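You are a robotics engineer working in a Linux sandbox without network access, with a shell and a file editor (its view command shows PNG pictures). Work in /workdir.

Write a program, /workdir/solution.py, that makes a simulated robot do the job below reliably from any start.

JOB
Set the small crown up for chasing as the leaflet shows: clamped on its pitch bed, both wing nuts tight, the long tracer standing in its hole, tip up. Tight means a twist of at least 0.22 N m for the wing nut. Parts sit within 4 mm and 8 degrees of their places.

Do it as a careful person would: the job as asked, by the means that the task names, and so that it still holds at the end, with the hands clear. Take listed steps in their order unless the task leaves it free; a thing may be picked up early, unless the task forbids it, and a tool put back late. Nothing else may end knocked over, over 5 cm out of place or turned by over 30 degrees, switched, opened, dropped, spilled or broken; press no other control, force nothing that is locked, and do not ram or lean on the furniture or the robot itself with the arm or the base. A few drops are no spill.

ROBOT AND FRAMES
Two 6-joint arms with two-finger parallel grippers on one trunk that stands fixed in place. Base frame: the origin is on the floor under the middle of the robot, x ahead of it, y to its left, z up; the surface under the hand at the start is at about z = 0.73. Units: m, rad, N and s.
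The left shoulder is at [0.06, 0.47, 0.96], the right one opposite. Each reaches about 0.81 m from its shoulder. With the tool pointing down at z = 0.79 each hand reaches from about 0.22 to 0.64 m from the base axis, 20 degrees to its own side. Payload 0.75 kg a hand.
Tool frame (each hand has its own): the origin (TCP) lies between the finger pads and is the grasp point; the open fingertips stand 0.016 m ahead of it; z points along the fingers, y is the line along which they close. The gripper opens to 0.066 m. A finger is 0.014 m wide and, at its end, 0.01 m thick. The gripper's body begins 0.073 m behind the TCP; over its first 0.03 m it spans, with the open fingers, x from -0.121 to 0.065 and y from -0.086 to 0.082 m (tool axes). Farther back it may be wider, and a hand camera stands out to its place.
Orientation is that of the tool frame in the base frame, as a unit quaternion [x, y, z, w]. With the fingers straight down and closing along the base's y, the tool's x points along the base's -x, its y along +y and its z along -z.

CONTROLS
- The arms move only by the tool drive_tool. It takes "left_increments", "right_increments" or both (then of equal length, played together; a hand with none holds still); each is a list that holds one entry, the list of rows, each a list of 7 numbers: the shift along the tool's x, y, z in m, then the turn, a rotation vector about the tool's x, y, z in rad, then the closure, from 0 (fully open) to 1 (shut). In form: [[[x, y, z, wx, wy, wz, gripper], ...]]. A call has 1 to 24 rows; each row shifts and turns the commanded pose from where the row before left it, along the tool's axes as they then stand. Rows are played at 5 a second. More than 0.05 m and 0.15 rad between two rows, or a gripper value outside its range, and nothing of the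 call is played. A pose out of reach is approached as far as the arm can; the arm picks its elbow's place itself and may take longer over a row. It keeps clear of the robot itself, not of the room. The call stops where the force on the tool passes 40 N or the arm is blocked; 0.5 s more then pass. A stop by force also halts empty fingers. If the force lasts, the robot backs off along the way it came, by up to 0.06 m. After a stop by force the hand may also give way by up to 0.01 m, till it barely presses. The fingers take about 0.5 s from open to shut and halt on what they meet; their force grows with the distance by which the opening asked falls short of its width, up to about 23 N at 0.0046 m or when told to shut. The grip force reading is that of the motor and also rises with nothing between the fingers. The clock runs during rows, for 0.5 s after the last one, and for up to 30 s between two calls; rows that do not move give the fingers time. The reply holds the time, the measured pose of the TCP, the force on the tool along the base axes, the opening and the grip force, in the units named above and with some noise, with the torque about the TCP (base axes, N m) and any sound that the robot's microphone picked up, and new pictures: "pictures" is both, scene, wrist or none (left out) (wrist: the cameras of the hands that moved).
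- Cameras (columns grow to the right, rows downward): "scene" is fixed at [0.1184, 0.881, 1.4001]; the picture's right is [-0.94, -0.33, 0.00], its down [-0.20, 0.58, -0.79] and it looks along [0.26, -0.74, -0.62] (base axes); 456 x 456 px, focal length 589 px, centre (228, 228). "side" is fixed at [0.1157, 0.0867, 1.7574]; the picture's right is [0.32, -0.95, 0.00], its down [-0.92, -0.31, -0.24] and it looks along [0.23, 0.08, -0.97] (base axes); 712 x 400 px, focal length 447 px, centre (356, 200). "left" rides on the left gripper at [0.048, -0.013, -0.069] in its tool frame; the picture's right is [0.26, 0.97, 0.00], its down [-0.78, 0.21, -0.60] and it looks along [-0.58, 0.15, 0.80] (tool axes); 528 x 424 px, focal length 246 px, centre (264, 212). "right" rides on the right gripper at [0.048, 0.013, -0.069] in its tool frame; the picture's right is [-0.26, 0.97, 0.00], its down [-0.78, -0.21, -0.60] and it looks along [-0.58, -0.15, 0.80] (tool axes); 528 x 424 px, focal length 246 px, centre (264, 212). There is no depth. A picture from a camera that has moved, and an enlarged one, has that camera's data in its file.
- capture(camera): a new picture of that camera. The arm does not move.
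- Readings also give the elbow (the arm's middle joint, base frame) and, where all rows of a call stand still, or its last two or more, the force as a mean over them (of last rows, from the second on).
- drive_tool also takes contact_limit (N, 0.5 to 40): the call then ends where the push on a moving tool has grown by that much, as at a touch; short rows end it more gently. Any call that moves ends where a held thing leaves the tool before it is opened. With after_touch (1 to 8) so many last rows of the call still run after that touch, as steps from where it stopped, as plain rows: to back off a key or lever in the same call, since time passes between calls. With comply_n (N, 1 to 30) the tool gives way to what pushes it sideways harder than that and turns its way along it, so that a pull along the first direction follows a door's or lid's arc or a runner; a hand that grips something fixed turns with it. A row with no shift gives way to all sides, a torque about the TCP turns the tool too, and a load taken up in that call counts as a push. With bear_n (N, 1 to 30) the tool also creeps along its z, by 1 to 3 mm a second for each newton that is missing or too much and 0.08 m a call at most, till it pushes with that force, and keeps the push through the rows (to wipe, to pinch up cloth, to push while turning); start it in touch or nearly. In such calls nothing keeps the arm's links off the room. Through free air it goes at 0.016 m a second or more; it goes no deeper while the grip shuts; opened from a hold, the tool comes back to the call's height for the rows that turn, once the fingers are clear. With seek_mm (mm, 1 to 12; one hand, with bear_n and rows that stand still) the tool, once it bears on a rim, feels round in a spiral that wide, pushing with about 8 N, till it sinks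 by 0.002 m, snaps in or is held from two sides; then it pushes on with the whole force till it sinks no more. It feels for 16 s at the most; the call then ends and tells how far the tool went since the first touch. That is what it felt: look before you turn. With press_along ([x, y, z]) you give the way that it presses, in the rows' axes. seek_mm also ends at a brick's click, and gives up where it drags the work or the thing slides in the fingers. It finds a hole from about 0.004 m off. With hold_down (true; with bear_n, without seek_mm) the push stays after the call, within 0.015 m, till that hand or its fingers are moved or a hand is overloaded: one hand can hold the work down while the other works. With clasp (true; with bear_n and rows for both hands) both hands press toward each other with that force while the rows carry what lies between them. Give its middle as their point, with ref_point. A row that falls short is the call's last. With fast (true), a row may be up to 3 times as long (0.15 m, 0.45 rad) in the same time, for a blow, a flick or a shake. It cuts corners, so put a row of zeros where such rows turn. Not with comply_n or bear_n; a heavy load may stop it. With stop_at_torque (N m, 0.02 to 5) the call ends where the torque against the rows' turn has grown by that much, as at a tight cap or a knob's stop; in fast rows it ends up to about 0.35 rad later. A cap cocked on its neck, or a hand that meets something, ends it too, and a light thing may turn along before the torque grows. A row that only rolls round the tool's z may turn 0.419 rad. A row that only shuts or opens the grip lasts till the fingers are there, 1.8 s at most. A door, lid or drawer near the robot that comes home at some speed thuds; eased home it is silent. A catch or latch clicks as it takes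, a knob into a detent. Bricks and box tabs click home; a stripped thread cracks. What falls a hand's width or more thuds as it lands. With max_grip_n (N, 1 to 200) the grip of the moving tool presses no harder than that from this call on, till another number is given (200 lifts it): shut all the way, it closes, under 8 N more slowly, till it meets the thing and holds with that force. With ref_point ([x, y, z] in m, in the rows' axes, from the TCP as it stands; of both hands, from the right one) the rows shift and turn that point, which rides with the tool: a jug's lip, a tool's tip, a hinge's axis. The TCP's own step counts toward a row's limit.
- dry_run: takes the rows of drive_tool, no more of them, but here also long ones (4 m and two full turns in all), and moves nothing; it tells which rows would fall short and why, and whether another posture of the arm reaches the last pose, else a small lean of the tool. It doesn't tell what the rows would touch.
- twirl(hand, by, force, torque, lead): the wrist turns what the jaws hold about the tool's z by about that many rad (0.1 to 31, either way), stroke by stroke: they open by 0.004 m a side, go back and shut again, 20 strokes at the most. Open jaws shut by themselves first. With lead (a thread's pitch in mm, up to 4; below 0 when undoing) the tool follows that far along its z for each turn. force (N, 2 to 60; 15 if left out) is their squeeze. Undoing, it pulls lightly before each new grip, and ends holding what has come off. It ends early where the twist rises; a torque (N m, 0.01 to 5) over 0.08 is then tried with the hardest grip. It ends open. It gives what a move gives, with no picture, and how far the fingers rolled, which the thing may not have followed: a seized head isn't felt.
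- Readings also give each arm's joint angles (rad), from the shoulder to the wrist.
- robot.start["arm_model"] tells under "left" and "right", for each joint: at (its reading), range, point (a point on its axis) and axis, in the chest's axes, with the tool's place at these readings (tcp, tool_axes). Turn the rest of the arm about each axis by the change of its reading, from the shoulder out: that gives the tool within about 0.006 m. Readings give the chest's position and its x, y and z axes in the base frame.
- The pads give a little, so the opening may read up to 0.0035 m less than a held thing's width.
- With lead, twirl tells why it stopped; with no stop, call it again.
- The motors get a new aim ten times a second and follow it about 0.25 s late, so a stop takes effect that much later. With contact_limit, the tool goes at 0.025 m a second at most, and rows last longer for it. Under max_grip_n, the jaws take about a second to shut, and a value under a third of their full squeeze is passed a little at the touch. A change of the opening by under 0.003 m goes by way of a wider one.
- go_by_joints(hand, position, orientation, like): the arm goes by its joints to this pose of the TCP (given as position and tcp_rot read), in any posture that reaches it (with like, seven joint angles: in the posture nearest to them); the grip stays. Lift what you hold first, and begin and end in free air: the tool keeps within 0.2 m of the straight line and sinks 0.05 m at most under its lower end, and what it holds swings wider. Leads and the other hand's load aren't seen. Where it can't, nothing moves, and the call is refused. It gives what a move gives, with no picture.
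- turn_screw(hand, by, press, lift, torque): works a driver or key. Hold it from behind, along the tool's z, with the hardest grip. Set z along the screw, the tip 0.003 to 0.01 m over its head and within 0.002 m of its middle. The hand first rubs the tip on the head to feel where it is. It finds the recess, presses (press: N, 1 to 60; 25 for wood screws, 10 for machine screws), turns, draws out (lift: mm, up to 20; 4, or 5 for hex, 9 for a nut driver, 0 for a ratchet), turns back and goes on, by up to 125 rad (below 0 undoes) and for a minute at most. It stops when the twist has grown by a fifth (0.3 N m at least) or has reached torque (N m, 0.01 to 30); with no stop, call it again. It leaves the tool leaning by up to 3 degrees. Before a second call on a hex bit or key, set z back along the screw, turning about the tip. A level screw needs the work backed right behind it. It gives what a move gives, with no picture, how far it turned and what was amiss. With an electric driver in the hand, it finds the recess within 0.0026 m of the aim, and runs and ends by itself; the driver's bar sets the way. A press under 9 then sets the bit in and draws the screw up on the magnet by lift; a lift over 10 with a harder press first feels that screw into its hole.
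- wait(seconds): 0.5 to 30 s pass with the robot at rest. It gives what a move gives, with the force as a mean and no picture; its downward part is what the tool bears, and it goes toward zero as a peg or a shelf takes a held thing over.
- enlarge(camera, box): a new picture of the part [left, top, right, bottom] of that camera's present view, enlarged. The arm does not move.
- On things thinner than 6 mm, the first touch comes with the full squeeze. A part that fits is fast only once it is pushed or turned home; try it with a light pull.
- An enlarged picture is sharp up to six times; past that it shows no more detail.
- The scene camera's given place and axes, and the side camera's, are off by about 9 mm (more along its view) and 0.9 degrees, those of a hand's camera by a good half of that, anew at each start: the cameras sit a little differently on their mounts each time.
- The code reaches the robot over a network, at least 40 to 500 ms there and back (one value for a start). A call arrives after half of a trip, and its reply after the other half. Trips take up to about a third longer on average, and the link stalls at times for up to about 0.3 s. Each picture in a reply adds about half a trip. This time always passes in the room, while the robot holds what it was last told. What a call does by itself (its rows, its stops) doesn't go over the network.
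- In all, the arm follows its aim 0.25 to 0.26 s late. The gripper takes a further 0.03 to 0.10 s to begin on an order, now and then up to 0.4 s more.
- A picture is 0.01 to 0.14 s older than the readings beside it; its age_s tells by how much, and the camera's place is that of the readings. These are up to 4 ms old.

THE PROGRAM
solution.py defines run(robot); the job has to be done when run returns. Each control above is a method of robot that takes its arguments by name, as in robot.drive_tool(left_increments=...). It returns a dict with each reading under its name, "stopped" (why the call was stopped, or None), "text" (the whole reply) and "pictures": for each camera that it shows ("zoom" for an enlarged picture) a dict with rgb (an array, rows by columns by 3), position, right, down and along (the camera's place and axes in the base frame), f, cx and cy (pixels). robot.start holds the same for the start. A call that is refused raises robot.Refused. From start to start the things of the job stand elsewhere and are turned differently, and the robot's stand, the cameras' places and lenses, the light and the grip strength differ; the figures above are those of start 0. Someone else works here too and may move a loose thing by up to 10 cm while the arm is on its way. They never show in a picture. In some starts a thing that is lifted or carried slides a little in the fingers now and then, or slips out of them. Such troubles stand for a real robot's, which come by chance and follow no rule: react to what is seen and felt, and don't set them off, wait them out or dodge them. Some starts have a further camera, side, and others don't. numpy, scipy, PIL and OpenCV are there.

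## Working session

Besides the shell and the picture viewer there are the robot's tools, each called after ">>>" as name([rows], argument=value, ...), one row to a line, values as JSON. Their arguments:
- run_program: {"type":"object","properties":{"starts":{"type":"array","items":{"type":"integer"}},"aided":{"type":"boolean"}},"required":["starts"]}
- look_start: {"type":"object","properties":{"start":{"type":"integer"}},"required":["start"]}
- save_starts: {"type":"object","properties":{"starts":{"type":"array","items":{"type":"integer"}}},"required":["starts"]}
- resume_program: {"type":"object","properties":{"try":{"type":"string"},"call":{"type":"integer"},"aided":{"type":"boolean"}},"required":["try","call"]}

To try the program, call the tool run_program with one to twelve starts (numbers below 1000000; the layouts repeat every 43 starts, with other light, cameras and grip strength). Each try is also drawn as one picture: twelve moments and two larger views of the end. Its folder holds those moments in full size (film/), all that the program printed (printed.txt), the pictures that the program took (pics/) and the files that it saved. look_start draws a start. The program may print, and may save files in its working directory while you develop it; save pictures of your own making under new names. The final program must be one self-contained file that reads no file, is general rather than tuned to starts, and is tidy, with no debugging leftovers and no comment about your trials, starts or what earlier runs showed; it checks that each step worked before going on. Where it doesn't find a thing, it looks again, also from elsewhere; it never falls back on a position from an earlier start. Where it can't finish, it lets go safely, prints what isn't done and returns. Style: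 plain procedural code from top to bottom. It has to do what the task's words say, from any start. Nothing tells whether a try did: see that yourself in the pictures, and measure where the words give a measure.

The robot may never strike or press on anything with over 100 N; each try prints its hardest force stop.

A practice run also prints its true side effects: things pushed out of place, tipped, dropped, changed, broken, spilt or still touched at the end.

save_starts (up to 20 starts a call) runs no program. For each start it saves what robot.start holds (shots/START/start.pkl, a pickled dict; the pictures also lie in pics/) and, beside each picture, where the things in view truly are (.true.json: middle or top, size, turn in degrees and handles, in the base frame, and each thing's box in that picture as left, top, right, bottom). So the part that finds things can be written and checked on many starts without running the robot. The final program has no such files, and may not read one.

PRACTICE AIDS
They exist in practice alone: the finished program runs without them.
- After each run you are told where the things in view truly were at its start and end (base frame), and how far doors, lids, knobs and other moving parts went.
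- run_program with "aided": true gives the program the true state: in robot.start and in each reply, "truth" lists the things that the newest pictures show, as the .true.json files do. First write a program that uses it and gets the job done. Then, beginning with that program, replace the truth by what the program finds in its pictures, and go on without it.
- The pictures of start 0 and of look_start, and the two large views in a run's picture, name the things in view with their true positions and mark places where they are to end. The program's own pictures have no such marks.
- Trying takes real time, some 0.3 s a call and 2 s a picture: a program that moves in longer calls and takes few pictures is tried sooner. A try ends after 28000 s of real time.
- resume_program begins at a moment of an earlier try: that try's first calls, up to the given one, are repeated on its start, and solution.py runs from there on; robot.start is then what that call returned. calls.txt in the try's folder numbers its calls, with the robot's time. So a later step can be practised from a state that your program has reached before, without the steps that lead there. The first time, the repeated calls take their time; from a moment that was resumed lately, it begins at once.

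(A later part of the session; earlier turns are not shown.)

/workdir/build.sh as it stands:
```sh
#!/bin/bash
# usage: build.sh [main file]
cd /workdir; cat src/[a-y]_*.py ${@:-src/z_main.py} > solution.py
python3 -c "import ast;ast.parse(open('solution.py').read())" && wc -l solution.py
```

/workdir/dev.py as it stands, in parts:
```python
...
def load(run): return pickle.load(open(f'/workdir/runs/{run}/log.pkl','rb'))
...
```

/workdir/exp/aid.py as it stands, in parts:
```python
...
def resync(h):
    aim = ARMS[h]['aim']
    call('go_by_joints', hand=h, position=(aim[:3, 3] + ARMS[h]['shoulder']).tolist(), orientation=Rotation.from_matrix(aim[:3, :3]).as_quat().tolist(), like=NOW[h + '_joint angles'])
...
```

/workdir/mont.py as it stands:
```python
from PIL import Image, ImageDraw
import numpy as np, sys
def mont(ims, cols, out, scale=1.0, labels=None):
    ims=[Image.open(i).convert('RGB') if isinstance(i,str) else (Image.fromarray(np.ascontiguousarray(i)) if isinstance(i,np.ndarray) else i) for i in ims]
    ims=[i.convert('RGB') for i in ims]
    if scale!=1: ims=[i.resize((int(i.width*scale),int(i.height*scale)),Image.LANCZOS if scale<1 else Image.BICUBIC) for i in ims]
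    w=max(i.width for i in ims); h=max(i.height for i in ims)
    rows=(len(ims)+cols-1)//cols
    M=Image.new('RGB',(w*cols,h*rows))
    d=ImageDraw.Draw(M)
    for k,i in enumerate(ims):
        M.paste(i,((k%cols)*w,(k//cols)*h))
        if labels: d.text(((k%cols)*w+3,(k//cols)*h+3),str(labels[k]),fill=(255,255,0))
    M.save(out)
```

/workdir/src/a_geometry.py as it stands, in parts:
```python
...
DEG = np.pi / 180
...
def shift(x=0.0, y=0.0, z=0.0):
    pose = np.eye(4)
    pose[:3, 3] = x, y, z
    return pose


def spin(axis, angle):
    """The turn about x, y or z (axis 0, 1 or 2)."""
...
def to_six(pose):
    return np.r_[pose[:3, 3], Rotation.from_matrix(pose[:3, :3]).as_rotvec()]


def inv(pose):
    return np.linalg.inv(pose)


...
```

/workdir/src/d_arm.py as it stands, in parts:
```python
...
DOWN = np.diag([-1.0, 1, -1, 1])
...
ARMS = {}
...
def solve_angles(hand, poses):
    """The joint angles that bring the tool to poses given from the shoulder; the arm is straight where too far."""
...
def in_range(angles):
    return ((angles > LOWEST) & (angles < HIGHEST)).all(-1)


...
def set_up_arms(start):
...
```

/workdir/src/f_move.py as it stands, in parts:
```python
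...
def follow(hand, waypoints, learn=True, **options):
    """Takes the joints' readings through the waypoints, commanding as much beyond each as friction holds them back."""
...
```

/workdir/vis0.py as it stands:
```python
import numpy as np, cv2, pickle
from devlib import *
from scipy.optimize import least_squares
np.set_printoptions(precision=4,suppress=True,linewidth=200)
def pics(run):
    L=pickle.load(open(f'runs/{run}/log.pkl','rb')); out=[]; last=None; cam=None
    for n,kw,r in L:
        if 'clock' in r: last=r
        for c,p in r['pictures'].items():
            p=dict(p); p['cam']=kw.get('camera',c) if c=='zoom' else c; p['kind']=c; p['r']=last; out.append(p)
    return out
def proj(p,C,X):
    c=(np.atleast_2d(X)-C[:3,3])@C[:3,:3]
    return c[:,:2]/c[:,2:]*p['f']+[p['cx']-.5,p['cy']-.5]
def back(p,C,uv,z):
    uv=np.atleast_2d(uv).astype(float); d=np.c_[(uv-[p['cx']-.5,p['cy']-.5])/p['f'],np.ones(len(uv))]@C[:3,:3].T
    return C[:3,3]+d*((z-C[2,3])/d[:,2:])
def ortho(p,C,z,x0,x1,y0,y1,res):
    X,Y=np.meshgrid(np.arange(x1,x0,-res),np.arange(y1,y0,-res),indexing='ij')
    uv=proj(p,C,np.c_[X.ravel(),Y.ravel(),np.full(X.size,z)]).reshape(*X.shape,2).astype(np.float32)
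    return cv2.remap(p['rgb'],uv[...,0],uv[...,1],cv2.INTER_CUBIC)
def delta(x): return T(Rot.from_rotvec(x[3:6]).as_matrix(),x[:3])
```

>>> run_program(starts=[0,16,23,42], aided=true)

```text
start 0: the program ran to its end; ended at 86 s after 70 calls; force stops 0; side effects: none; picture: runs/027_start0/film.png
truly, at the start (base frame, m): pitch bed middle [0.523, 0.241, 0.76], turned -58.0 degrees; small pitch-filled crown middle [0.327, 0.447, 0.78], turned 0.0 degrees; clamp bar middle [0.496, 0.005, 0.756], turned -126.0 degrees; long tracer middle [0.5, -0.083, 0.764], turned -90.0 degrees; wing nut middle [0.328, -0.031, 0.756], turned -20.0 degrees; wing nut middle [0.585, -0.097, 0.756], turned 4.0 degrees; chasing clamp middle [0.367, 0.202, 0.807], turned -90.0 degrees; grey work board middle [0.402, 0.202, 0.747], turned -90.0 degrees
truly, at the end (base frame, m): pitch bed middle [0.523, 0.241, 0.76], turned -58.0 degrees; small pitch-filled crown middle [0.326, 0.447, 0.78], turned 0.0 degrees; clamp bar middle [0.515, -0.018, 0.752], turned -135.0 degrees; long tracer middle [0.277, -0.095, 0.75], turned 30.0 degrees; wing nut middle [0.328, -0.031, 0.756], turned -20.0 degrees; wing nut middle [0.585, -0.097, 0.756], turned 4.0 degrees; chasing clamp middle [0.367, 0.202, 0.807], turned -90.0 degrees; grey work board middle [0.402, 0.202, 0.747], turned -90.0 degrees; blue name plate middle [0.367, 0.705, 0.766], turned -90.0 degrees; red name plate middle [0.415, 0.705, 0.766], turned -90.0 degrees; yellow name plate middle [0.463, 0.705, 0.766], turned -90.0 degrees; plate block middle [0.415, 0.705, 0.74], turned -90.0 degrees
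CK cal call 17 t 28.0
('right', np.int64(39), '[ -90.  -300.     4.9] [-120.   90.    0.]', np.False_)
  settle 2 [ 0.9 -0.1  0.5]
  settle 4 [-0.5 -0.4 -0.1]
  held True moved [ 0.1  0.1 -0.5] [2.  0.2 0.3] score 0.72 gap 0.0092 at [ 132.8 -287.8   62.5] [53.5 87.1 53. ]
    truth tracer [ 132. -287.   62.] yaw -90.0 tilt 90
CK held0 call 31 t 44.6
  sight right False [0. 0. 0. 0. 0. 0.]
  held True moved [-0.3 -0.3  1.6] [ 0.9 -0.3 -0.1] score 0.69 gap 0.0092 at [ -88.9 -299.3   50.7] [ 109.9   89.7 -130.2]
    truth tracer [ -90. -298.   50.] yaw 30.0 tilt 91
  lower 0.5 1.4 20.0 | 0.3 0.7 16.1 | -1.6 -2.0 12.2 | -1.8 -2.8 8.3 | -0.2 -1.7 4.5 | -0.0 -1.1 2.2 | 0.2 -0.7 1.5 | 0.4 -0.4 1.5 | 0.6 -0.3 1.6 | 0.9 0.2 1.4 | 1.2 0.8 1.3 F [-5.3, -12.2, 18.2]
  held True moved [ 0.  -0.  -0.2] [1.3 0.8 0.5] score 0.67 gap 0.0092 at [ -88.8 -299.2    5.4] [ 50.2  88.4 169.7]
    truth tracer [ -90. -298.    5.] yaw 30.0 tilt 90
  letgo at [ -88.8 -299.2    5.4] [ 50.2  88.4 169.7] F [-5.3, -12.2, 18.2]
    truth tracer [ -90. -297.    5.] yaw 30.0 tilt 90
    truth tracer [ -90. -297.    5.] yaw 30.0 tilt 90
('right', np.int64(54), '[  0. -85.  59.] [ 0.  0. 90.]', np.True_)
  settle 3 [ 0.1 -2.5 -9.3]
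  settle 6 [ -1.1  -1.3 -22.4]
  held False moved [0. 0. 0.] [0. 0. 0.] score 0.74 gap 0.0 at [ -87.9 -298.3   30.1] [-38.   88.5  82. ]
    truth tracer [ -90. -297.    5.] yaw 30.0 tilt 90
take failed

start 16: the program ran to its end; ended at 49 s after 30 calls; force stops 0; side effects: none; picture: runs/027_start16/film.png
truly, at the start (base frame, m): pitch bed middle [0.632, 0.382, 0.76], turned 123.0 degrees; small pitch-filled crown middle [0.427, 0.347, 0.78], turned 0.0 degrees; clamp bar middle [0.487, -0.088, 0.761], turned -90.0 degrees; long tracer middle [0.6, -0.183, 0.764], turned -90.0 degrees; wing nut middle [0.484, -0.198, 0.756], turned -110.0 degrees; wing nut middle [0.556, -0.253, 0.756], turned -90.0 degrees; chasing clamp middle [0.467, 0.102, 0.807], turned -90.0 degrees; grey work board middle [0.502, 0.102, 0.747], turned -90.0 degrees
truly, at the end (base frame, m): pitch bed middle [0.632, 0.382, 0.76], turned 123.0 degrees; small pitch-filled crown middle [0.427, 0.347, 0.78], turned 0.0 degrees; clamp bar middle [0.487, -0.088, 0.761], turned -90.0 degrees; long tracer middle [0.599, -0.182, 0.764], turned -90.0 degrees; wing nut middle [0.484, -0.198, 0.756], turned -110.0 degrees; wing nut middle [0.556, -0.253, 0.756], turned -90.0 degrees; grey work board middle [0.502, 0.102, 0.747], turned -90.0 degrees; chasing clamp middle [0.467, 0.102, 0.807], turned -90.0 degrees; leaflet middle [0.821, 0.1, 0.863], turned -91.0 degrees; blue name plate middle [0.467, 0.605, 0.766], turned -90.0 degrees; red name plate middle [0.515, 0.605, 0.766], turned -90.0 degrees; plate block middle [0.515, 0.605, 0.74], turned -90.0 degrees; yellow name plate middle [0.563, 0.605, 0.766], turned -90.0 degrees
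CK cal call 17 t 31.3
('right', np.int64(37), '[-120.  -300.     4.9] [90. 90.  0.]', np.False_)
  settle 3 [ 0.4 -0.8  0.3]
  settle 3 [ 0.9 -0.  -0.3]
  held False moved [0. 0. 0.] [0. 0. 0.] score 0.79 gap 0.0 at [ 133.2 -285.9   59.9] [-53.2  88.6 -53.6]
    truth tracer [ 132. -284.   19.] yaw -90.0 tilt 90
take failed

start 23: the program ran to its end; ended at 117 s after 88 calls; force stops 0; side effects: none; picture: runs/027_start23/film.png
truly, at the start (base frame, m): pitch bed middle [0.447, 0.125, 0.76], turned -38.0 degrees; small pitch-filled crown middle [0.327, 0.147, 0.78], turned 0.0 degrees; clamp bar middle [0.362, -0.449, 0.752], turned -97.0 degrees; long tracer middle [0.5, -0.383, 0.764], turned -90.0 degrees; wing nut middle [0.382, -0.245, 0.756], turned 176.0 degrees; wing nut middle [0.582, -0.383, 0.756], turned -101.0 degrees; chasing clamp middle [0.367, -0.098, 0.807], turned -90.0 degrees; grey work board middle [0.402, -0.098, 0.747], turned -90.0 degrees; blue name plate middle [0.367, 0.405, 0.766], turned -90.0 degrees; red name plate middle [0.415, 0.405, 0.766], turned -90.0 degrees; leaflet middle [0.717, -0.139, 0.863], turned -89.0 degrees
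truly, at the end (base frame, m): pitch bed middle [0.447, 0.125, 0.76], turned -38.0 degrees; small pitch-filled crown middle [0.326, 0.147, 0.78], turned 0.0 degrees; clamp bar middle [0.362, -0.449, 0.752], turned -97.0 degrees; long tracer middle [0.367, -0.183, 0.803], turned -90.0 degrees; wing nut middle [0.382, -0.245, 0.756], turned 176.0 degrees; wing nut middle [0.582, -0.383, 0.756], turned -100.0 degrees; blue name plate middle [0.367, 0.405, 0.766], turned -90.0 degrees; red name plate middle [0.415, 0.405, 0.766], turned -90.0 degrees; yellow name plate middle [0.463, 0.405, 0.766], turned -90.0 degrees; plate block middle [0.415, 0.405, 0.74], turned -90.0 degrees; blue checked cloth middle [0.454, 0.581, 0.747]; divider middle [0.615, 0.422, 0.768], turned -90.0 degrees; divider middle [0.615, 0.378, 0.768], turned -90.0 degrees; slotted block middle [0.615, 0.4, 0.74], turned -90.0 degrees; chasing clamp middle [0.367, -0.098, 0.807], turned -90.0 degrees
CK cal call 17 t 33.7
('right', np.int64(40), '[   0.  -270.     4.9] [-120.   90.    0.]', np.False_)
  settle 1 [ 0.8 -1.6  0.6]
  settle 4 [-0.2 -0.3  0.6]
  held True moved [ 0.4  0.3 -1.1] [-0.3  2.   0. ] score 0.67 gap 0.0092 at [ 131.2 -284.7   62.5] [154.   86.6 154.2]
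    truth tracer [ 129. -284.   63.] yaw -90.0 tilt 91
CK held0 call 30 t 49.0
  sight right False [0. 0. 0. 0. 0. 0.]
  held True moved [ 1.9  0.1 -0.9] [-0.  -2.  -0.1] score 0.73 gap 0.0092 at [   2.  -271.5   50.8] [  0.1  88.1 120.2]
    truth tracer [   2. -271.   50.] yaw 30.0 tilt 87
  lower -1.4 -0.3 17.4 | -1.9 -0.6 14.4 | -2.6 -0.7 10.6 | 0.4 0.1 8.2 | 0.1 0.0 5.0 | 0.6 -0.0 2.3 | 0.8 -0.1 1.9 | 0.8 -0.1 1.8 | 1.1 -0.1 1.8 | 1.3 -0.3 1.4 F [-5.3, -3.8, 26.1]
  held True moved [ 0.2  0.1 -0.7] [ 0.1  0.1 -0.2] score 0.61 gap 0.0093 at [   1.3 -270.5    6. ] [-133.8   89.6  -13.9]
    truth tracer [   1. -269.    5.] yaw 30.0 tilt 90
  letgo at [   1.3 -270.5    6. ] [-133.8   89.6  -13.9] F [-5.3, -3.8, 26.1]
    truth tracer [   1. -269.    5.] yaw 30.0 tilt 90
    truth tracer [   1. -269.    5.] yaw 30.0 tilt 90
('right', np.int64(57), '[  0. -85.  59.] [0. 0. 0.]', np.True_)
  settle 1 [ 0.4 -1.3 -0.3]
  settle 4 [-0.7 -0.8  0.2]
  held True moved [-1.3  0.8  1.2] [-0.4 -3.1 -0.8] score 0.63 gap 0.0088 at [   1.2 -272.1   50.5] [165.3  87.8 -75.2]
    truth tracer [  -1. -271.   50.] yaw 29.0 tilt 90
CK held1 call 64 t 87.2
  sight right True [ 0.3  0.2  0.1 -0.4 -0.7 -0.9]
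  held True moved [ 0.5 -0.1 -0.3] [-0.1  0.5  0.2] score 0.59 gap 0.0088 at [ -0.6 -84.5 103.8] [ 0.3 -0.4 -0. ]
    truth tracer [  0. -84. 104.] yaw -90.0 tilt 2
  lower -1.0 -0.3 58.9 | 0.6 -1.2 56.3 | 0.4 -1.2 52.6 | 0.5 -1.5 48.6 | 1.6 -1.0 44.9 | 1.9 -1.7 42.9 | 0.3 -1.0 38.8 | 0.1 0.7 37.2 | 0.5 1.7 37.1 | 1.9 2.0 37.0 | 2.5 2.0 37.0 F [-3.6, -1.1, 12.0]
  held True moved [-0.1  0.1 -0.1] [-0.9 -2.9 -1.7] score 0.63 gap 0.0089 at [  1.5 -83.5  75.9] [-1.3  1.8  0.3]
    truth tracer [  2. -83.  77.] yaw -90.0 tilt 1
  letgo at [  1.5 -83.5  75.9] [-1.3  1.8  0.3] F [-3.6, -1.1, 12.0]
    truth tracer [ -1. -85.  59.] yaw -90.0 tilt 1
    truth tracer [ -1. -85.  58.] yaw -90.0 tilt 0

start 42: the program ran to its end; ended at 126 s after 92 calls; force stops 0; side effects: none; picture: runs/027_start42/film.png
truly, at the start (base frame, m): pitch bed middle [0.489, 0.282, 0.76], turned -31.0 degrees; small pitch-filled crown middle [0.377, 0.197, 0.78], turned 0.0 degrees; clamp bar middle [0.437, -0.238, 0.761], turned -90.0 degrees; long tracer middle [0.55, -0.333, 0.764], turned -90.0 degrees; wing nut middle [0.504, -0.415, 0.756], turned -112.0 degrees; wing nut middle [0.613, -0.181, 0.756], turned 146.0 degrees; chasing clamp middle [0.417, -0.048, 0.807], turned -90.0 degrees; grey work board middle [0.452, -0.048, 0.747], turned -90.0 degrees
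truly, at the end (base frame, m): pitch bed middle [0.489, 0.282, 0.76], turned -31.0 degrees; small pitch-filled crown middle [0.376, 0.197, 0.78], turned 0.0 degrees; clamp bar middle [0.437, -0.238, 0.761], turned -90.0 degrees; long tracer middle [0.417, -0.133, 0.803], turned -89.0 degrees; wing nut middle [0.504, -0.415, 0.756], turned -112.0 degrees; wing nut middle [0.613, -0.181, 0.756], turned 146.0 degrees; blue name plate middle [0.417, 0.455, 0.766], turned -90.0 degrees; red name plate middle [0.465, 0.455, 0.766], turned -90.0 degrees; plate block middle [0.465, 0.455, 0.74], turned -90.0 degrees; yellow name plate middle [0.513, 0.455, 0.766], turned -90.0 degrees; blue checked cloth middle [0.504, 0.631, 0.747]; divider middle [0.665, 0.428, 0.768], turned -90.0 degrees; divider middle [0.665, 0.472, 0.768], turned -90.0 degrees
CK cal call 17 t 33.2
('right', np.int64(40), '[ -90.  -270.     4.9] [-120.   90.    0.]', np.False_)
  settle 2 [-0.1 -0.2  0.7]
  settle 5 [-0.4 -0.9 -0.4]
  held True moved [-0.1  0.5 -0.7] [2.5 0.6 0.1] score 0.78 gap 0.0094 at [ 125.6 -284.    61.9] [-123.9   86.9 -124.3]
    truth tracer [ 127. -284.   61.] yaw -90.0 tilt 91
CK held0 call 31 t 51.1
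  sight right False [0. 0. 0. 0. 0. 0.]
  held True moved [-0.5 -0.1  0.8] [ 0.3 -0.2 -0.1] score 0.81 gap 0.0094 at [ -89.2 -267.4   50.1] [-66.4  89.2  53.4]
    truth tracer [ -90. -266.   49.] yaw 30.0 tilt 90
  lower 0.4 0.3 18.0 | -0.5 -0.1 14.6 | -0.7 -0.5 10.6 | -2.8 -1.2 7.1 | -2.2 -2.0 3.4 | -1.2 -1.7 1.7 | -0.3 -0.7 1.5 | 0.2 -0.4 1.1 | 0.6 0.0 0.3 F [-7.1, -4.0, 19.6]
  held True moved [ 0.5  0.2 -2.4] [-0.3  1.5  0.3] score 0.75 gap 0.0094 at [ -89.2 -270.5    6.6] [175.9  88.6 -64.6]
    truth tracer [ -90. -269.    5.] yaw 30.0 tilt 90
  letgo at [ -89.2 -270.5    6.6] [175.9  88.6 -64.6] F [-7.1, -4.0, 19.6]
    truth tracer [ -89. -269.    5.] yaw 30.0 tilt 90
    truth tracer [ -89. -269.    5.] yaw 30.0 tilt 90
('right', np.int64(57), '[  0. -85.  59.] [0. 0. 0.]', np.True_)
  settle 1 [-0.4 -1.5 -0.4]
  settle 2 [-0.1  0.2  1.3]
  held True moved [-0.6  0.7  3.9] [-1.5 -0.6  1.2] score 0.64 gap 0.0092 at [ -87.8 -269.7   49.7] [-155.9   88.5  -36.4]
    truth tracer [ -89. -270.   50.] yaw 29.0 tilt 90
CK held1 call 61 t 87.8
  sight right True [-0.  -0.3 -0.1 -1.2  1.2  0. ]
  held True moved [-0.   0.1  0. ] [ 0.2 -0.1 -0.1] score 0.69 gap 0.0092 at [ -0.3 -85.4 104.7] [-0.1  0.2  0.5]
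    truth tracer [  0. -85. 106.] yaw -89.0 tilt 1
  lower 0.3 -0.5 58.5 | 0.4 -0.2 55.2 | 0.4 1.4 54.4 | 0.9 2.7 52.4 | 1.1 3.2 51.3 | 0.3 0.8 48.5 | -0.4 -0.4 45.2 | -0.8 -1.4 41.9 | -1.9 -2.8 36.6 | -1.9 -1.4 32.4 | -1.0 -0.1 29.0 | -0.4 0.4 26.8 | -0.2 0.4 22.7 | 0.6 0.5 21.1 | 0.4 -0.4 18.4 | 0.7 -0.4 18.3 | 1.6 0.1 18.1 | 2.2 0.8 17.9 F [-8.7, -9.4, 14.5]
  held True moved [-0.3  0.1 -0.4] [-0.7 -4.8 -1.4] score 0.73 gap 0.0092 at [  1.  -84.4  56.9] [-1.7  3.9  0.3]
    truth tracer [  2. -84.  58.] yaw -89.0 tilt 2
  letgo at [  1.  -84.4  56.9] [-1.7  3.9  0.3] F [-8.7, -9.4, 14.5]
    truth tracer [  0. -85.  58.] yaw -89.0 tilt 0
    truth tracer [  0. -85.  58.] yaw -89.0 tilt 0
```

View /workdir/runs/027_start0/film.png

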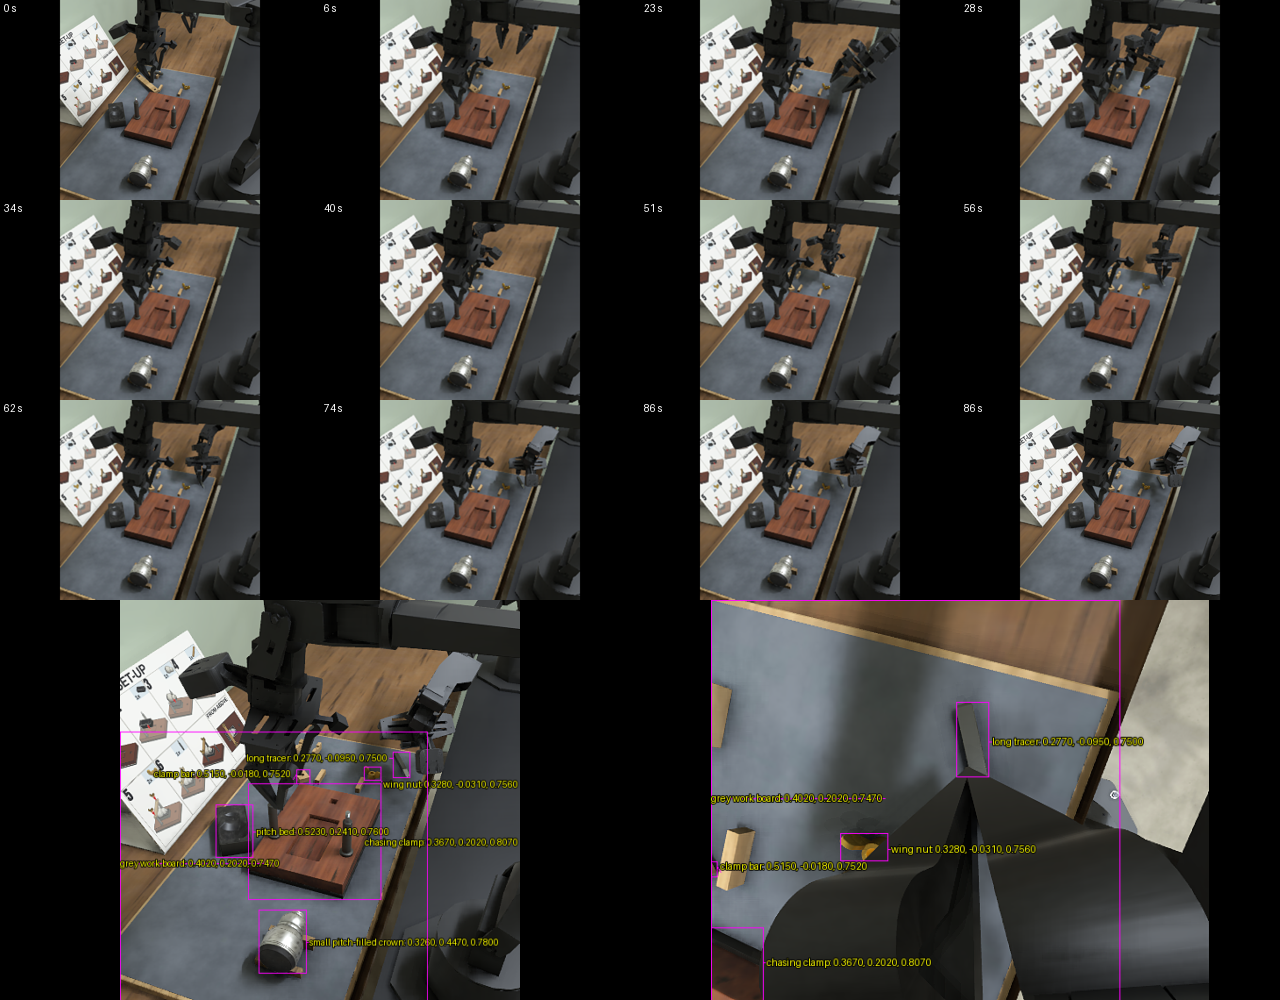

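```bash
cd /workdir && cat an30.py; python3 an30.py 027_start16 0 17 31 right; python3 an30.py 027_start0 0 54 70 right
```

```text
from dev import *
L,V=load(sys.argv[1]); n0=int(sys.argv[2]); a,b=int(sys.argv[3]),int(sys.argv[4]); h=sys.argv[5] if len(sys.argv)>5 else 'right'
for k,(c,arg,r) in enumerate(L):
    n=n0+k+1
    if a<=n<=b and h+"_position" in r:
        rows=np.array(arg.get(h+'_increments',[[[0]*7]])[0])
        tn=[t for t in r.get('truth',[]) if t['name']=='wing nut' and t['centre'][2]>.8]
        print(n,c[:5],len(rows),'cmd',(rows[:,:3].sum(0)*1e3).round(1),'pos',(np.array(r[h+'_position'])*1e3).round(1),'F',r[h+'_force'],'T',r[h+'_torque'],r[h+'_finger_gap'],[ (t['centre'],t.get('tilt')) for t in tn], [l for l in r['text'].split('\n') if 'sound' in l or 'click' in l])
18 drive 18 cmd [223.7 -31.7  72.5] pos [ 596.8 -187.8  819.9] F [-9.3, -5.1, 1.5] T [0.02, 0.08, -0.11] 0.0299 [] []
21 drive 3 cmd [-6.1 -5.3 14.9] pos [ 598.5 -184.6  809.1] F [0.9, -0.3, 2.5] T [-0.02, 0.14, 0.07] 0.0299 [] []
22 drive 2 cmd [  2.1  -2.8 -11.6] pos [ 594.9 -184.8  801.9] F [16.8, 8.8, -3.3] T [-0.11, 0.02, 0.13] 0.0299 [] []
23 drive 2 cmd [ 6.1 -2.4 -9.1] pos [ 595.4 -183.1  806.7] F [-0.1, -1.0, -5.0] T [0.08, -0.08, 0.13] 0.0299 [] []
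24 drive 5 cmd [-14.6   4.3  44.2] pos [ 596.4 -181.5  786.4] F [3.4, 1.0, 3.5] T [-0.09, 0.13, 0.06] 0.0299 [] []
25 drive 2 cmd [1.1 4.4 7.4] pos [ 594.7 -183.2  777.1] F [-2.8, -1.2, 3.3] T [-0.03, 0.14, 0.11] 0.0299 [] []
26 drive 2 cmd [0.6 0.4 0.2] pos [ 594.  -183.6  774.7] F [-12.8, -7.6, 2.7] T [0.06, -0.05, 0.09] 0.0299 [] []
27 drive 2 cmd [  9.5  -1.9 -18.4] pos [ 594.8 -184.   777.4] F [-2.4, -1.3, -3.7] T [0.06, -0.12, 0.06] 0.0299 [] []
28 drive 1 cmd [0. 0. 0.] pos [ 595.1 -183.9  777.9] F [5.4, 3.2, 0.2] T [-0.04, 0.03, 0.09] 0.0089 [] []
29 drive 7 cmd [  8.4   0.5 -43.4] pos [ 594.  -186.   818.1] F [-0.1, 0.3, -5.5] T [-0.02, -0.12, -0.11] 0.0 [] []
54 drive 24 cmd [-0.8  5.2 -2.9] pos [280.  -82.5 808.8] F [-2.6, -10.9, 1.6] T [0.2, 0.02, -0.1] 0.0306 [] []
55 drive 2 cmd [-0.2 -0.6 -2.1] pos [280.2 -80.8 809.9] F [-4.6, -10.5, 2.8] T [0.19, -0.02, -0.08] 0.0306 [] []
58 drive 3 cmd [-9.1  2.5 14.4] pos [280.6 -78.8 804.1] F [0.9, 1.9, 2.2] T [-0.1, 0.11, 0.0] 0.0306 [] []
59 drive 2 cmd [-5.8  1.4  7.7] pos [280.6 -78.9 803.9] F [1.1, 2.6, 3.0] T [-0.08, 0.15, -0.03] 0.0306 [] []
60 drive 2 cmd [-5.7  1.4  7.5] pos [280.5 -79.  803.8] F [2.1, 2.5, 2.4] T [-0.13, 0.1, -0.02] 0.0306 [] []
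61 drive 6 cmd [-20.7   2.   28.9] pos [282.3 -79.  787.8] F [0.3, 1.3, 2.8] T [-0.05, 0.1, 0.0] 0.0306 [] []
62 drive 3 cmd [-13.9   2.2  14. ] pos [282.2 -79.1 787.6] F [1.5, 2.4, 2.6] T [-0.1, 0.13, -0.02] 0.0306 [] []
63 drive 3 cmd [-13.9   2.   13.8] pos [282.2 -79.3 787.5] F [1.6, 2.2, 2.2] T [-0.07, 0.12, 0.02] 0.0306 [] []
64 drive 3 cmd [-13.9   1.9  13.6] pos [282.1 -79.4 787.3] F [1.2, 1.2, 2.8] T [-0.11, 0.18, -0.04] 0.0306 [] []
65 drive 3 cmd [-13.8   1.8  13.4] pos [281.9 -79.6 787.1] F [1.4, 2.2, 2.7] T [-0.05, 0.12, -0.03] 0.0306 [] []
66 drive 3 cmd [-13.7   1.5  13.2] pos [281.9 -79.7 787. ] F [0.8, 1.7, 2.4] T [-0.06, 0.11, 0.04] 0.0306 [] []
67 drive 3 cmd [-13.7   1.4  13.1] pos [281.8 -79.8 786.9] F [1.4, 1.2, 1.8] T [-0.09, 0.1, 0.03] 0.0306 [] []
68 drive 1 cmd [0. 0. 0.] pos [282.  -79.6 786.7] F [0.6, 2.3, 2.5] T [-0.12, 0.1, 0.0] 0.0 [] []
69 drive 4 cmd [ 20.4  -3.9 -29.7] pos [281.4 -80.6 812.6] F [3.8, 11.2, -4.8] T [0.09, -0.07, -0.02] 0.0 [] []
```

```bash
cd /workdir && cat > an34.py <<'EOF'
from dev import *
L,V=load(sys.argv[1]); 
for n in map(int,sys.argv[2:]):
    r=L[n-1][2]; print(n,L[n-1][0],r['text'][:900]); print()
EOF
python3 an34.py 027_start0 54 59 62; python3 an34.py 027_start16 28 29
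python3 - <<'EOF'
import pickle
L,V=pickle.load(open('/workdir/runs/027_start0/log.pkl','rb'))
for k,(c,a,r) in enumerate(L):
    t=[(x['centre'],x.get('yaw'),x.get('tilt')) for x in r.get('truth') or [] if x['name']=='clamp bar']
    if t: print(k+1,c,r.get('clock'),t, r.get('right_position'))
EOF
```

```text
54 drive_tool clock: 74.1
left_position: [0.3238, 0.4329, 1.0481]
left_tcp_rot: [-0.001, 0.999, -0.003, 0.037]
left_force: [1.1, 0.4, 0.9]
left_torque: [0.0, 0.0, 0.02]
left_finger_gap: 0.0661
left_gripper_force: 0.0
left_joint angles: [0.145, -0.351, 0.0, 1.972, -0.005, 1.449, 0.145]
left_elbow: [0.0153, 0.4757, 1.2624]
right_position: [0.28, -0.0825, 0.8088]
right_tcp_rot: [0.792, -0.526, 0.285, 0.123]
right_force: [-2.6, -10.9, 1.6]
right_torque: [0.2, 0.02, -0.1]
right_finger_gap: 0.0306
right_gripper_force: 0.1
right_joint angles: [1.262, 0.794, 0.0, 1.332, -0.48, 1.463, -0.546]
right_elbow: [0.1369, -0.2265, 1.1264]
right joints allow a turn about the tool's z of: [3.491, -0.175]
chest position: [0.0002, -0.0, 0.9601]
chest axes: [[1.0, 0.0, 0.0], [0.0, 1.0, 0.0], [0.0, 0.0, 1.0]]

59 drive_tool clock: 77.2
left_position: [0.3238, 0.4329, 1.0481]
left_tcp_rot: [-0.001, 0.999, -0.003, 0.037]
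left_force: [0.9, -0.6, -0.1]
left_torque: [-0.03, 0.01, 0.04]
left_finger_gap: 0.0661
left_gripper_force: 0.0
left_joint angles: [0.145, -0.353, 0.0, 1.972, -0.007, 1.449, 0.145]
left_elbow: [0.0153, 0.4757, 1.2624]
right_position: [0.2806, -0.0789, 0.8039]
right_tcp_rot: [0.82, -0.472, 0.295, 0.133]
right_force: [1.1, 2.6, 3.0]
right_torque: [-0.08, 0.15, -0.03]
right_finger_gap: 0.0306
right_gripper_force: 0.0
right_joint angles: [1.276, 0.817, 0.0, 1.319, -0.513, 1.463, -0.644]
right_elbow: [0.1368, -0.2231, 1.1191]
right hand out of reach, approached as far as the arm can: row 1 (row 1: the arm would meet the robot's body; short by 0.009 m and 0.017 rad)
right joints allow a turn about the tool's z of: [3.491, 0.0]
chest position: [0.0002, -0.0, 0.9601]
chest axes: [[1.0, 0.0, 0.0], [0.0

62 drive_tool clock: 79.9
left_position: [0.3238, 0.4329, 1.0481]
left_tcp_rot: [-0.001, 0.999, -0.003, 0.037]
left_force: [0.7, -0.5, -0.6]
left_torque: [0.0, -0.02, 0.01]
left_finger_gap: 0.0661
left_gripper_force: 0.0
left_joint angles: [0.145, -0.353, 0.0, 1.972, -0.007, 1.449, 0.145]
left_elbow: [0.0153, 0.4757, 1.2624]
right_position: [0.2822, -0.0791, 0.7876]
right_tcp_rot: [0.819, -0.47, 0.3, 0.131]
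right_force: [1.5, 2.4, 2.6]
right_torque: [-0.1, 0.13, -0.02]
right_finger_gap: 0.0306
right_gripper_force: 0.1
right_joint angles: [1.276, 0.848, 0.0, 1.323, -0.527, 1.433, -0.625]
right_elbow: [0.1378, -0.2157, 1.1161]
right hand out of reach, approached as far as the arm can: row 1 (row 1: the arm would meet the robot's body; short by 0.008 m and 0.017 rad)
right joints allow a turn about the tool's z of: [0.0, 0.0]
chest position: [0.0002, -0.0, 0.9601]
chest axes: [[1.0, 0.0, 0.0], [0.0, 1.0,

28 drive_tool clock: 46.9
left_position: [0.3261, 0.4295, 1.0484]
left_tcp_rot: [-0.003, 0.999, -0.006, 0.038]
left_force: [0.6, -1.2, 0.1]
left_mean force: [0.92, -0.69, 0.07]
left_torque: [0.05, 0.02, 0.06]
left_finger_gap: 0.0664
left_gripper_force: 0.0
left_joint angles: [0.152, -0.347, 0.0, 1.967, 0.0, 1.445, 0.157]
left_elbow: [0.0168, 0.479, 1.2622]
right_position: [0.5951, -0.1839, 0.7779]
right_tcp_rot: [0.996, -0.003, 0.092, 0.004]
right_force: [5.4, 3.2, 0.2]
right_mean force: [2.38, 1.67, -1.15]
right_torque: [-0.04, 0.03, 0.09]
right_finger_gap: 0.0089
right_gripper_force: 33.2
right_joint angles: [0.524, 1.037, 0.0, 0.831, -0.112, 1.119, -2.573]
right_elbow: [0.3086, -0.3258, 1.0608]
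right joints allow a turn about the tool's z of: [5.585, -0.349]
chest position: [-0.0002, -0.0001, 0.96]
chest axes: [[1.0, 0.0, 0.0], [0.0, 1.0, 0.0], [0.0, 0.0, 1.0]]

29 drive_tool clock: 48.9
left_position: [0.3261, 0.4295, 1.0485]
left_tcp_rot: [-0.003, 0.999, -0.006, 0.038]
left_force: [0.7, -1.0, -0.1]
left_torque: [0.01, 0.02, 0.08]
left_finger_gap: 0.0664
left_gripper_force: 0.0
left_joint angles: [0.152, -0.347, 0.0, 1.967, 0.0, 1.445, 0.157]
left_elbow: [0.0168, 0.479, 1.2622]
right_position: [0.594, -0.186, 0.8181]
right_tcp_rot: [0.996, -0.004, 0.091, 0.006]
right_force: [-0.1, 0.3, -5.5]
right_torque: [-0.02, -0.12, -0.11]
right_finger_gap: 0.0
right_gripper_force: 25.5
right_joint angles: [0.522, 0.972, 0.0, 0.817, -0.108, 1.199, -2.581]
right_elbow: [0.3051, -0.3286, 1.0797]
right joints allow a turn about the tool's z of: [5.585, -0.349]
chest position: [-0.0002, -0.0001, 0.96]
chest axes: [[1.0, 0.0, 0.0], [0.0, 1.0, 0.0], [0.0, 0.0, 1.0]]

1 go_by_joints 0.8 [([0.496, 0.005, 0.756], -126.0, 13)] [0.3405, -0.0866, 1.004]
2 go_by_joints 1.6 [([0.496, 0.005, 0.756], -126.0, 13)] [0.3413, -0.0871, 1.0]
3 drive_tool 3.6 [([0.496, 0.005, 0.756], -126.0, 13)] [0.3412, -0.0872, 0.9995]
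4 drive_tool 6.3 [([0.496, 0.005, 0.756], -126.0, 13)] [0.3006, 0.0903, 0.9999]
5 capture None [([0.496, 0.005, 0.756], -126.0, 13)] None
6 drive_tool 9.8 [([0.496, 0.005, 0.756], -126.0, 13)] [0.3889, 0.0697, 0.9744]
7 capture None [([0.496, 0.005, 0.756], -126.0, 13)] None
8 drive_tool 13.1 [([0.496, 0.005, 0.756], -126.0, 13)] [0.4108, 0.0941, 0.907]
9 capture None [([0.496, 0.005, 0.756], -126.0, 13)] None
10 drive_tool 17.9 [([0.496, 0.005, 0.756], -126.0, 13)] [0.3042, 0.1158, 0.9169]
11 capture None [([0.496, 0.005, 0.756], -126.0, 13)] None
12 drive_tool 22.6 [([0.496, 0.005, 0.756], -126.0, 13)] [0.2362, 0.1745, 0.9247]
13 capture None [([0.496, 0.005, 0.756], -126.0, 13)] None
14 drive_tool 24.9 [([0.496, 0.005, 0.756], -126.0, 13)] [0.2572, 0.1518, 0.9651]
15 capture None [([0.496, 0.005, 0.756], -126.0, 13)] None
16 drive_tool 28.0 [([0.496, 0.005, 0.756], -126.0, 13)] [0.3279, 0.15, 0.8997]
17 capture None [([0.496, 0.005, 0.756], -126.0, 13)] None
18 drive_tool 33.8 [([0.515, -0.018, 0.752], -135.0, 0)] [0.5002, -0.0837, 0.8172]
19 capture None [([0.515, -0.018, 0.752], -135.0, 0)] None
20 enlarge None [([0.515, -0.018, 0.752], -135.0, 0)] None
21 drive_tool 35.1 [([0.515, -0.018, 0.752], -135.0, 0)] [0.5012, -0.0798, 0.8081]
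22 drive_tool 36.1 [([0.515, -0.018, 0.752], -135.0, 0)] [0.4984, -0.0823, 0.8053]
23 drive_tool 37.8 [([0.515, -0.018, 0.752], -135.0, 0)] [0.4999, -0.0821, 0.7809]
24 drive_tool 38.7 [([0.515, -0.018, 0.752], -135.0, 0)] [0.5009, -0.0812, 0.7775]
25 drive_tool 39.7 [([0.515, -0.018, 0.752], -135.0, 0)] [0.4985, -0.0825, 0.7742]
26 drive_tool 40.7 [([0.515, -0.018, 0.752], -135.0, 0)] [0.4987, -0.0811, 0.7741]
27 drive_tool 41.7 [([0.515, -0.018, 0.752], -135.0, 0)] [0.4997, -0.0818, 0.7759]
28 drive_tool 42.6 [([0.515, -0.018, 0.752], -135.0, 0)] [0.5, -0.0821, 0.7762]
29 drive_tool 44.6 [([0.515, -0.018, 0.752], -135.0, 0)] [0.4997, -0.0842, 0.8186]
30 capture None [([0.515, -0.018, 0.752], -135.0, 0)] None
31 enlarge None [([0.515, -0.018, 0.752], -135.0, 0)] None
32 drive_tool 50.5 [([0.515, -0.018, 0.752], -135.0, 0)] [0.3317, -0.0785, 0.8098]
33 drive_tool 52.7 [([0.515, -0.018, 0.752], -135.0, 0)] [0.2801, -0.0982, 0.8064]
34 capture None [([0.515, -0.018, 0.752], -135.0, 0)] None
35 enlarge None [([0.515, -0.018, 0.752], -135.0, 0)] None
36 drive_tool 54.7 [([0.515, -0.018, 0.752], -135.0, 0)] [0.2788, -0.0965, 0.7822]
37 drive_tool 55.4 [([0.515, -0.018, 0.752], -135.0, 0)] [0.2785, -0.0972, 0.7795]
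38 drive_tool 56.2 [([0.515, -0.018, 0.752], -135.0, 0)] [0.2781, -0.0979, 0.7757]
39 drive_tool 57.0 [([0.515, -0.018, 0.752], -135.0, 0)] [0.2764, -0.1004, 0.7718]
40 drive_tool 57.8 [([0.515, -0.018, 0.752], -135.0, 0)] [0.2762, -0.1012, 0.768]
41 drive_tool 58.6 [([0.515, -0.018, 0.752], -135.0, 0)] [0.2775, -0.1, 0.7642]
42 drive_tool 59.4 [([0.515, -0.018, 0.752], -135.0, 0)] [0.2776, -0.0994, 0.7619]
43 drive_tool 60.1 [([0.515, -0.018, 0.752], -135.0, 0)] [0.2778, -0.099, 0.7612]
44 drive_tool 60.9 [([0.515, -0.018, 0.752], -135.0, 0)] [0.278, -0.0987, 0.7611]
45 drive_tool 61.7 [([0.515, -0.018, 0.752], -135.0, 0)] [0.2782, -0.0986, 0.7612]
46 drive_tool 62.5 [([0.515, -0.018, 0.752], -135.0, 0)] [0.2784, -0.0981, 0.761]
47 drive_tool 63.2 [([0.515, -0.018, 0.752], -135.0, 0)] [0.2787, -0.0976, 0.7609]
48 capture None [([0.515, -0.018, 0.752], -135.0, 0)] None
49 enlarge None [([0.515, -0.018, 0.752], -135.0, 0)] None
50 drive_tool 64.5 [([0.515, -0.018, 0.752], -135.0, 0)] [0.28, -0.0969, 0.7594]
51 capture None [([0.515, -0.018, 0.752], -135.0, 0)] None
52 drive_tool 66.5 [([0.515, -0.018, 0.752], -135.0, 0)] [0.2831, -0.103, 0.8047]
53 capture None [([0.515, -0.018, 0.752], -135.0, 0)] None
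54 drive_tool 74.1 [([0.515, -0.018, 0.752], -135.0, 0)] [0.28, -0.0825, 0.8088]
55 drive_tool 75.1 [([0.515, -0.018, 0.752], -135.0, 0)] [0.2802, -0.0808, 0.8099]
56 capture None [([0.515, -0.018, 0.752], -135.0, 0)] None
57 enlarge None [([0.515, -0.018, 0.752], -135.0, 0)] None
58 drive_tool 76.4 [([0.515, -0.018, 0.752], -135.0, 0)] [0.2806, -0.0788, 0.8041]
59 drive_tool 77.2 [([0.515, -0.018, 0.752], -135.0, 0)] [0.2806, -0.0789, 0.8039]
60 drive_tool 78.0 [([0.515, -0.018, 0.752], -135.0, 0)] [0.2805, -0.079, 0.8038]
61 drive_tool 79.2 [([0.515, -0.018, 0.752], -135.0, 0)] [0.2823, -0.079, 0.7878]
62 drive_tool 79.9 [([0.515, -0.018, 0.752], -135.0, 0)] [0.2822, -0.0791, 0.7876]
63 drive_tool 80.7 [([0.515, -0.018, 0.752], -135.0, 0)] [0.2822, -0.0793, 0.7875]
64 drive_tool 81.5 [([0.515, -0.018, 0.752], -135.0, 0)] [0.2821, -0.0794, 0.7873]
65 drive_tool 82.3 [([0.515, -0.018, 0.752], -135.0, 0)] [0.2819, -0.0796, 0.7871]
66 drive_tool 83.1 [([0.515, -0.018, 0.752], -135.0, 0)] [0.2819, -0.0797, 0.787]
67 drive_tool 83.8 [([0.515, -0.018, 0.752], -135.0, 0)] [0.2818, -0.0798, 0.7869]
68 drive_tool 84.8 [([0.515, -0.018, 0.752], -135.0, 0)] [0.282, -0.0796, 0.7867]
69 drive_tool 86.2 [([0.515, -0.018, 0.752], -135.0, 0)] [0.2814, -0.0806, 0.8126]
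70 capture None [([0.515, -0.018, 0.752], -135.0, 0)] None
```

```bash
cd /workdir && cat > exp/e15.py <<'EOF'
def main(robot):
    set_up_arms(robot.start)
    h = 'right'; resync(h); resync('left')
    follow('left', [np.array([0.15, -0.35, 1.95, 0, 1.45, 0.15])], rest=1)
    out = []
    sh = ARMS[h]['shoulder']
    for y in (-.38, -.25, -.12, 0, .08):
      for z in (.77, .88):
        for lean, az in ((0, 0), (40, 0), (40, -50), (40, 50), (40, 100)):
          for roll in (0, 90, 180, -90):
            R = spin(2, az * DEG) @ spin(1, -lean * DEG) @ spin(2, roll * DEG) @ DOWN
            poses = [shift(*(np.array([x, y, z]) - sh)) @ R for x in np.arange(.36, .119, -.02)]
            ang = solve_angles(h, np.array(poses))
            if not in_range(ang[0]): continue
            aims = [ARMS[h]['aim']] + poses
            rows = [[*to_six(inv(a) @ b).tolist(), 0] for a, b in zip(aims, aims[1:])]
            try:
                r = robot.dry_run(right_increments=[rows])
            except robot.Refused as e:
                print('refused', e); continue
            out.append((y, z, lean, az, roll, poses, r['text']))
            if len(out) < 4: print(r['text'])
    pickle.dump(out, open('dry.pkl', 'wb'))
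    print(len(out), robot.wait(seconds=.5)['clock'])
EOF
./build.sh exp/harness.py exp/aid.py exp/e15.py
```

```text
1228 solution.py
```

>>> run_program(starts=[0], aided=true)

```text
start 0: the program ran to its end; ended at 15 s after 154 calls; force stops 0; side effects: none; picture: runs/028_start0/film.png
truly, at the start (base frame, m): pitch bed middle [0.523, 0.241, 0.76], turned -58.0 degrees; small pitch-filled crown middle [0.327, 0.447, 0.78], turned 0.0 degrees; clamp bar middle [0.496, 0.005, 0.756], turned -126.0 degrees; long tracer middle [0.5, -0.083, 0.764], turned -90.0 degrees; wing nut middle [0.328, -0.031, 0.756], turned -20.0 degrees; wing nut middle [0.585, -0.097, 0.756], turned 4.0 degrees; chasing clamp middle [0.367, 0.202, 0.807], turned -90.0 degrees; grey work board middle [0.402, 0.202, 0.747], turned -90.0 degrees
truly, at the end (base frame, m): pitch bed middle [0.523, 0.241, 0.76], turned -58.0 degrees; small pitch-filled crown middle [0.327, 0.447, 0.78], turned 0.0 degrees; clamp bar middle [0.496, 0.005, 0.756], turned -126.0 degrees; long tracer middle [0.5, -0.083, 0.764], turned -90.0 degrees; wing nut middle [0.328, -0.031, 0.756], turned -20.0 degrees; wing nut middle [0.585, -0.097, 0.756], turned 4.0 degrees; chasing clamp middle [0.367, 0.202, 0.807], turned -90.0 degrees; grey work board middle [0.402, 0.202, 0.747], turned -90.0 degrees; blue name plate middle [0.367, 0.705, 0.766], turned -90.0 degrees; red name plate middle [0.415, 0.705, 0.766], turned -90.0 degrees; yellow name plate middle [0.463, 0.705, 0.766], turned -90.0 degrees; plate block middle [0.415, 0.705, 0.74], turned -90.0 degrees
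right hand would fall short: row 9, 10, 11, 12, 13 (row 9: the arm would meet the robot's body; short by 0.005 m and 0.0 rad; no clear posture reaches the last pose from here)
right hand would fall short: row 8, 9, 10, 11, 12, 13 (row 8: the arm would meet the robot's body; short by 0.018 m and 0.0 rad; no clear posture reaches the last pose from here)
right hand would fall short: row 6, 7, 8, 9, 10, 11, 12, 13 (row 6: the arm would meet the robot's body; short by 0.004 m and 0.0 rad; no clear posture reaches the last pose from here)
150 15.2
```

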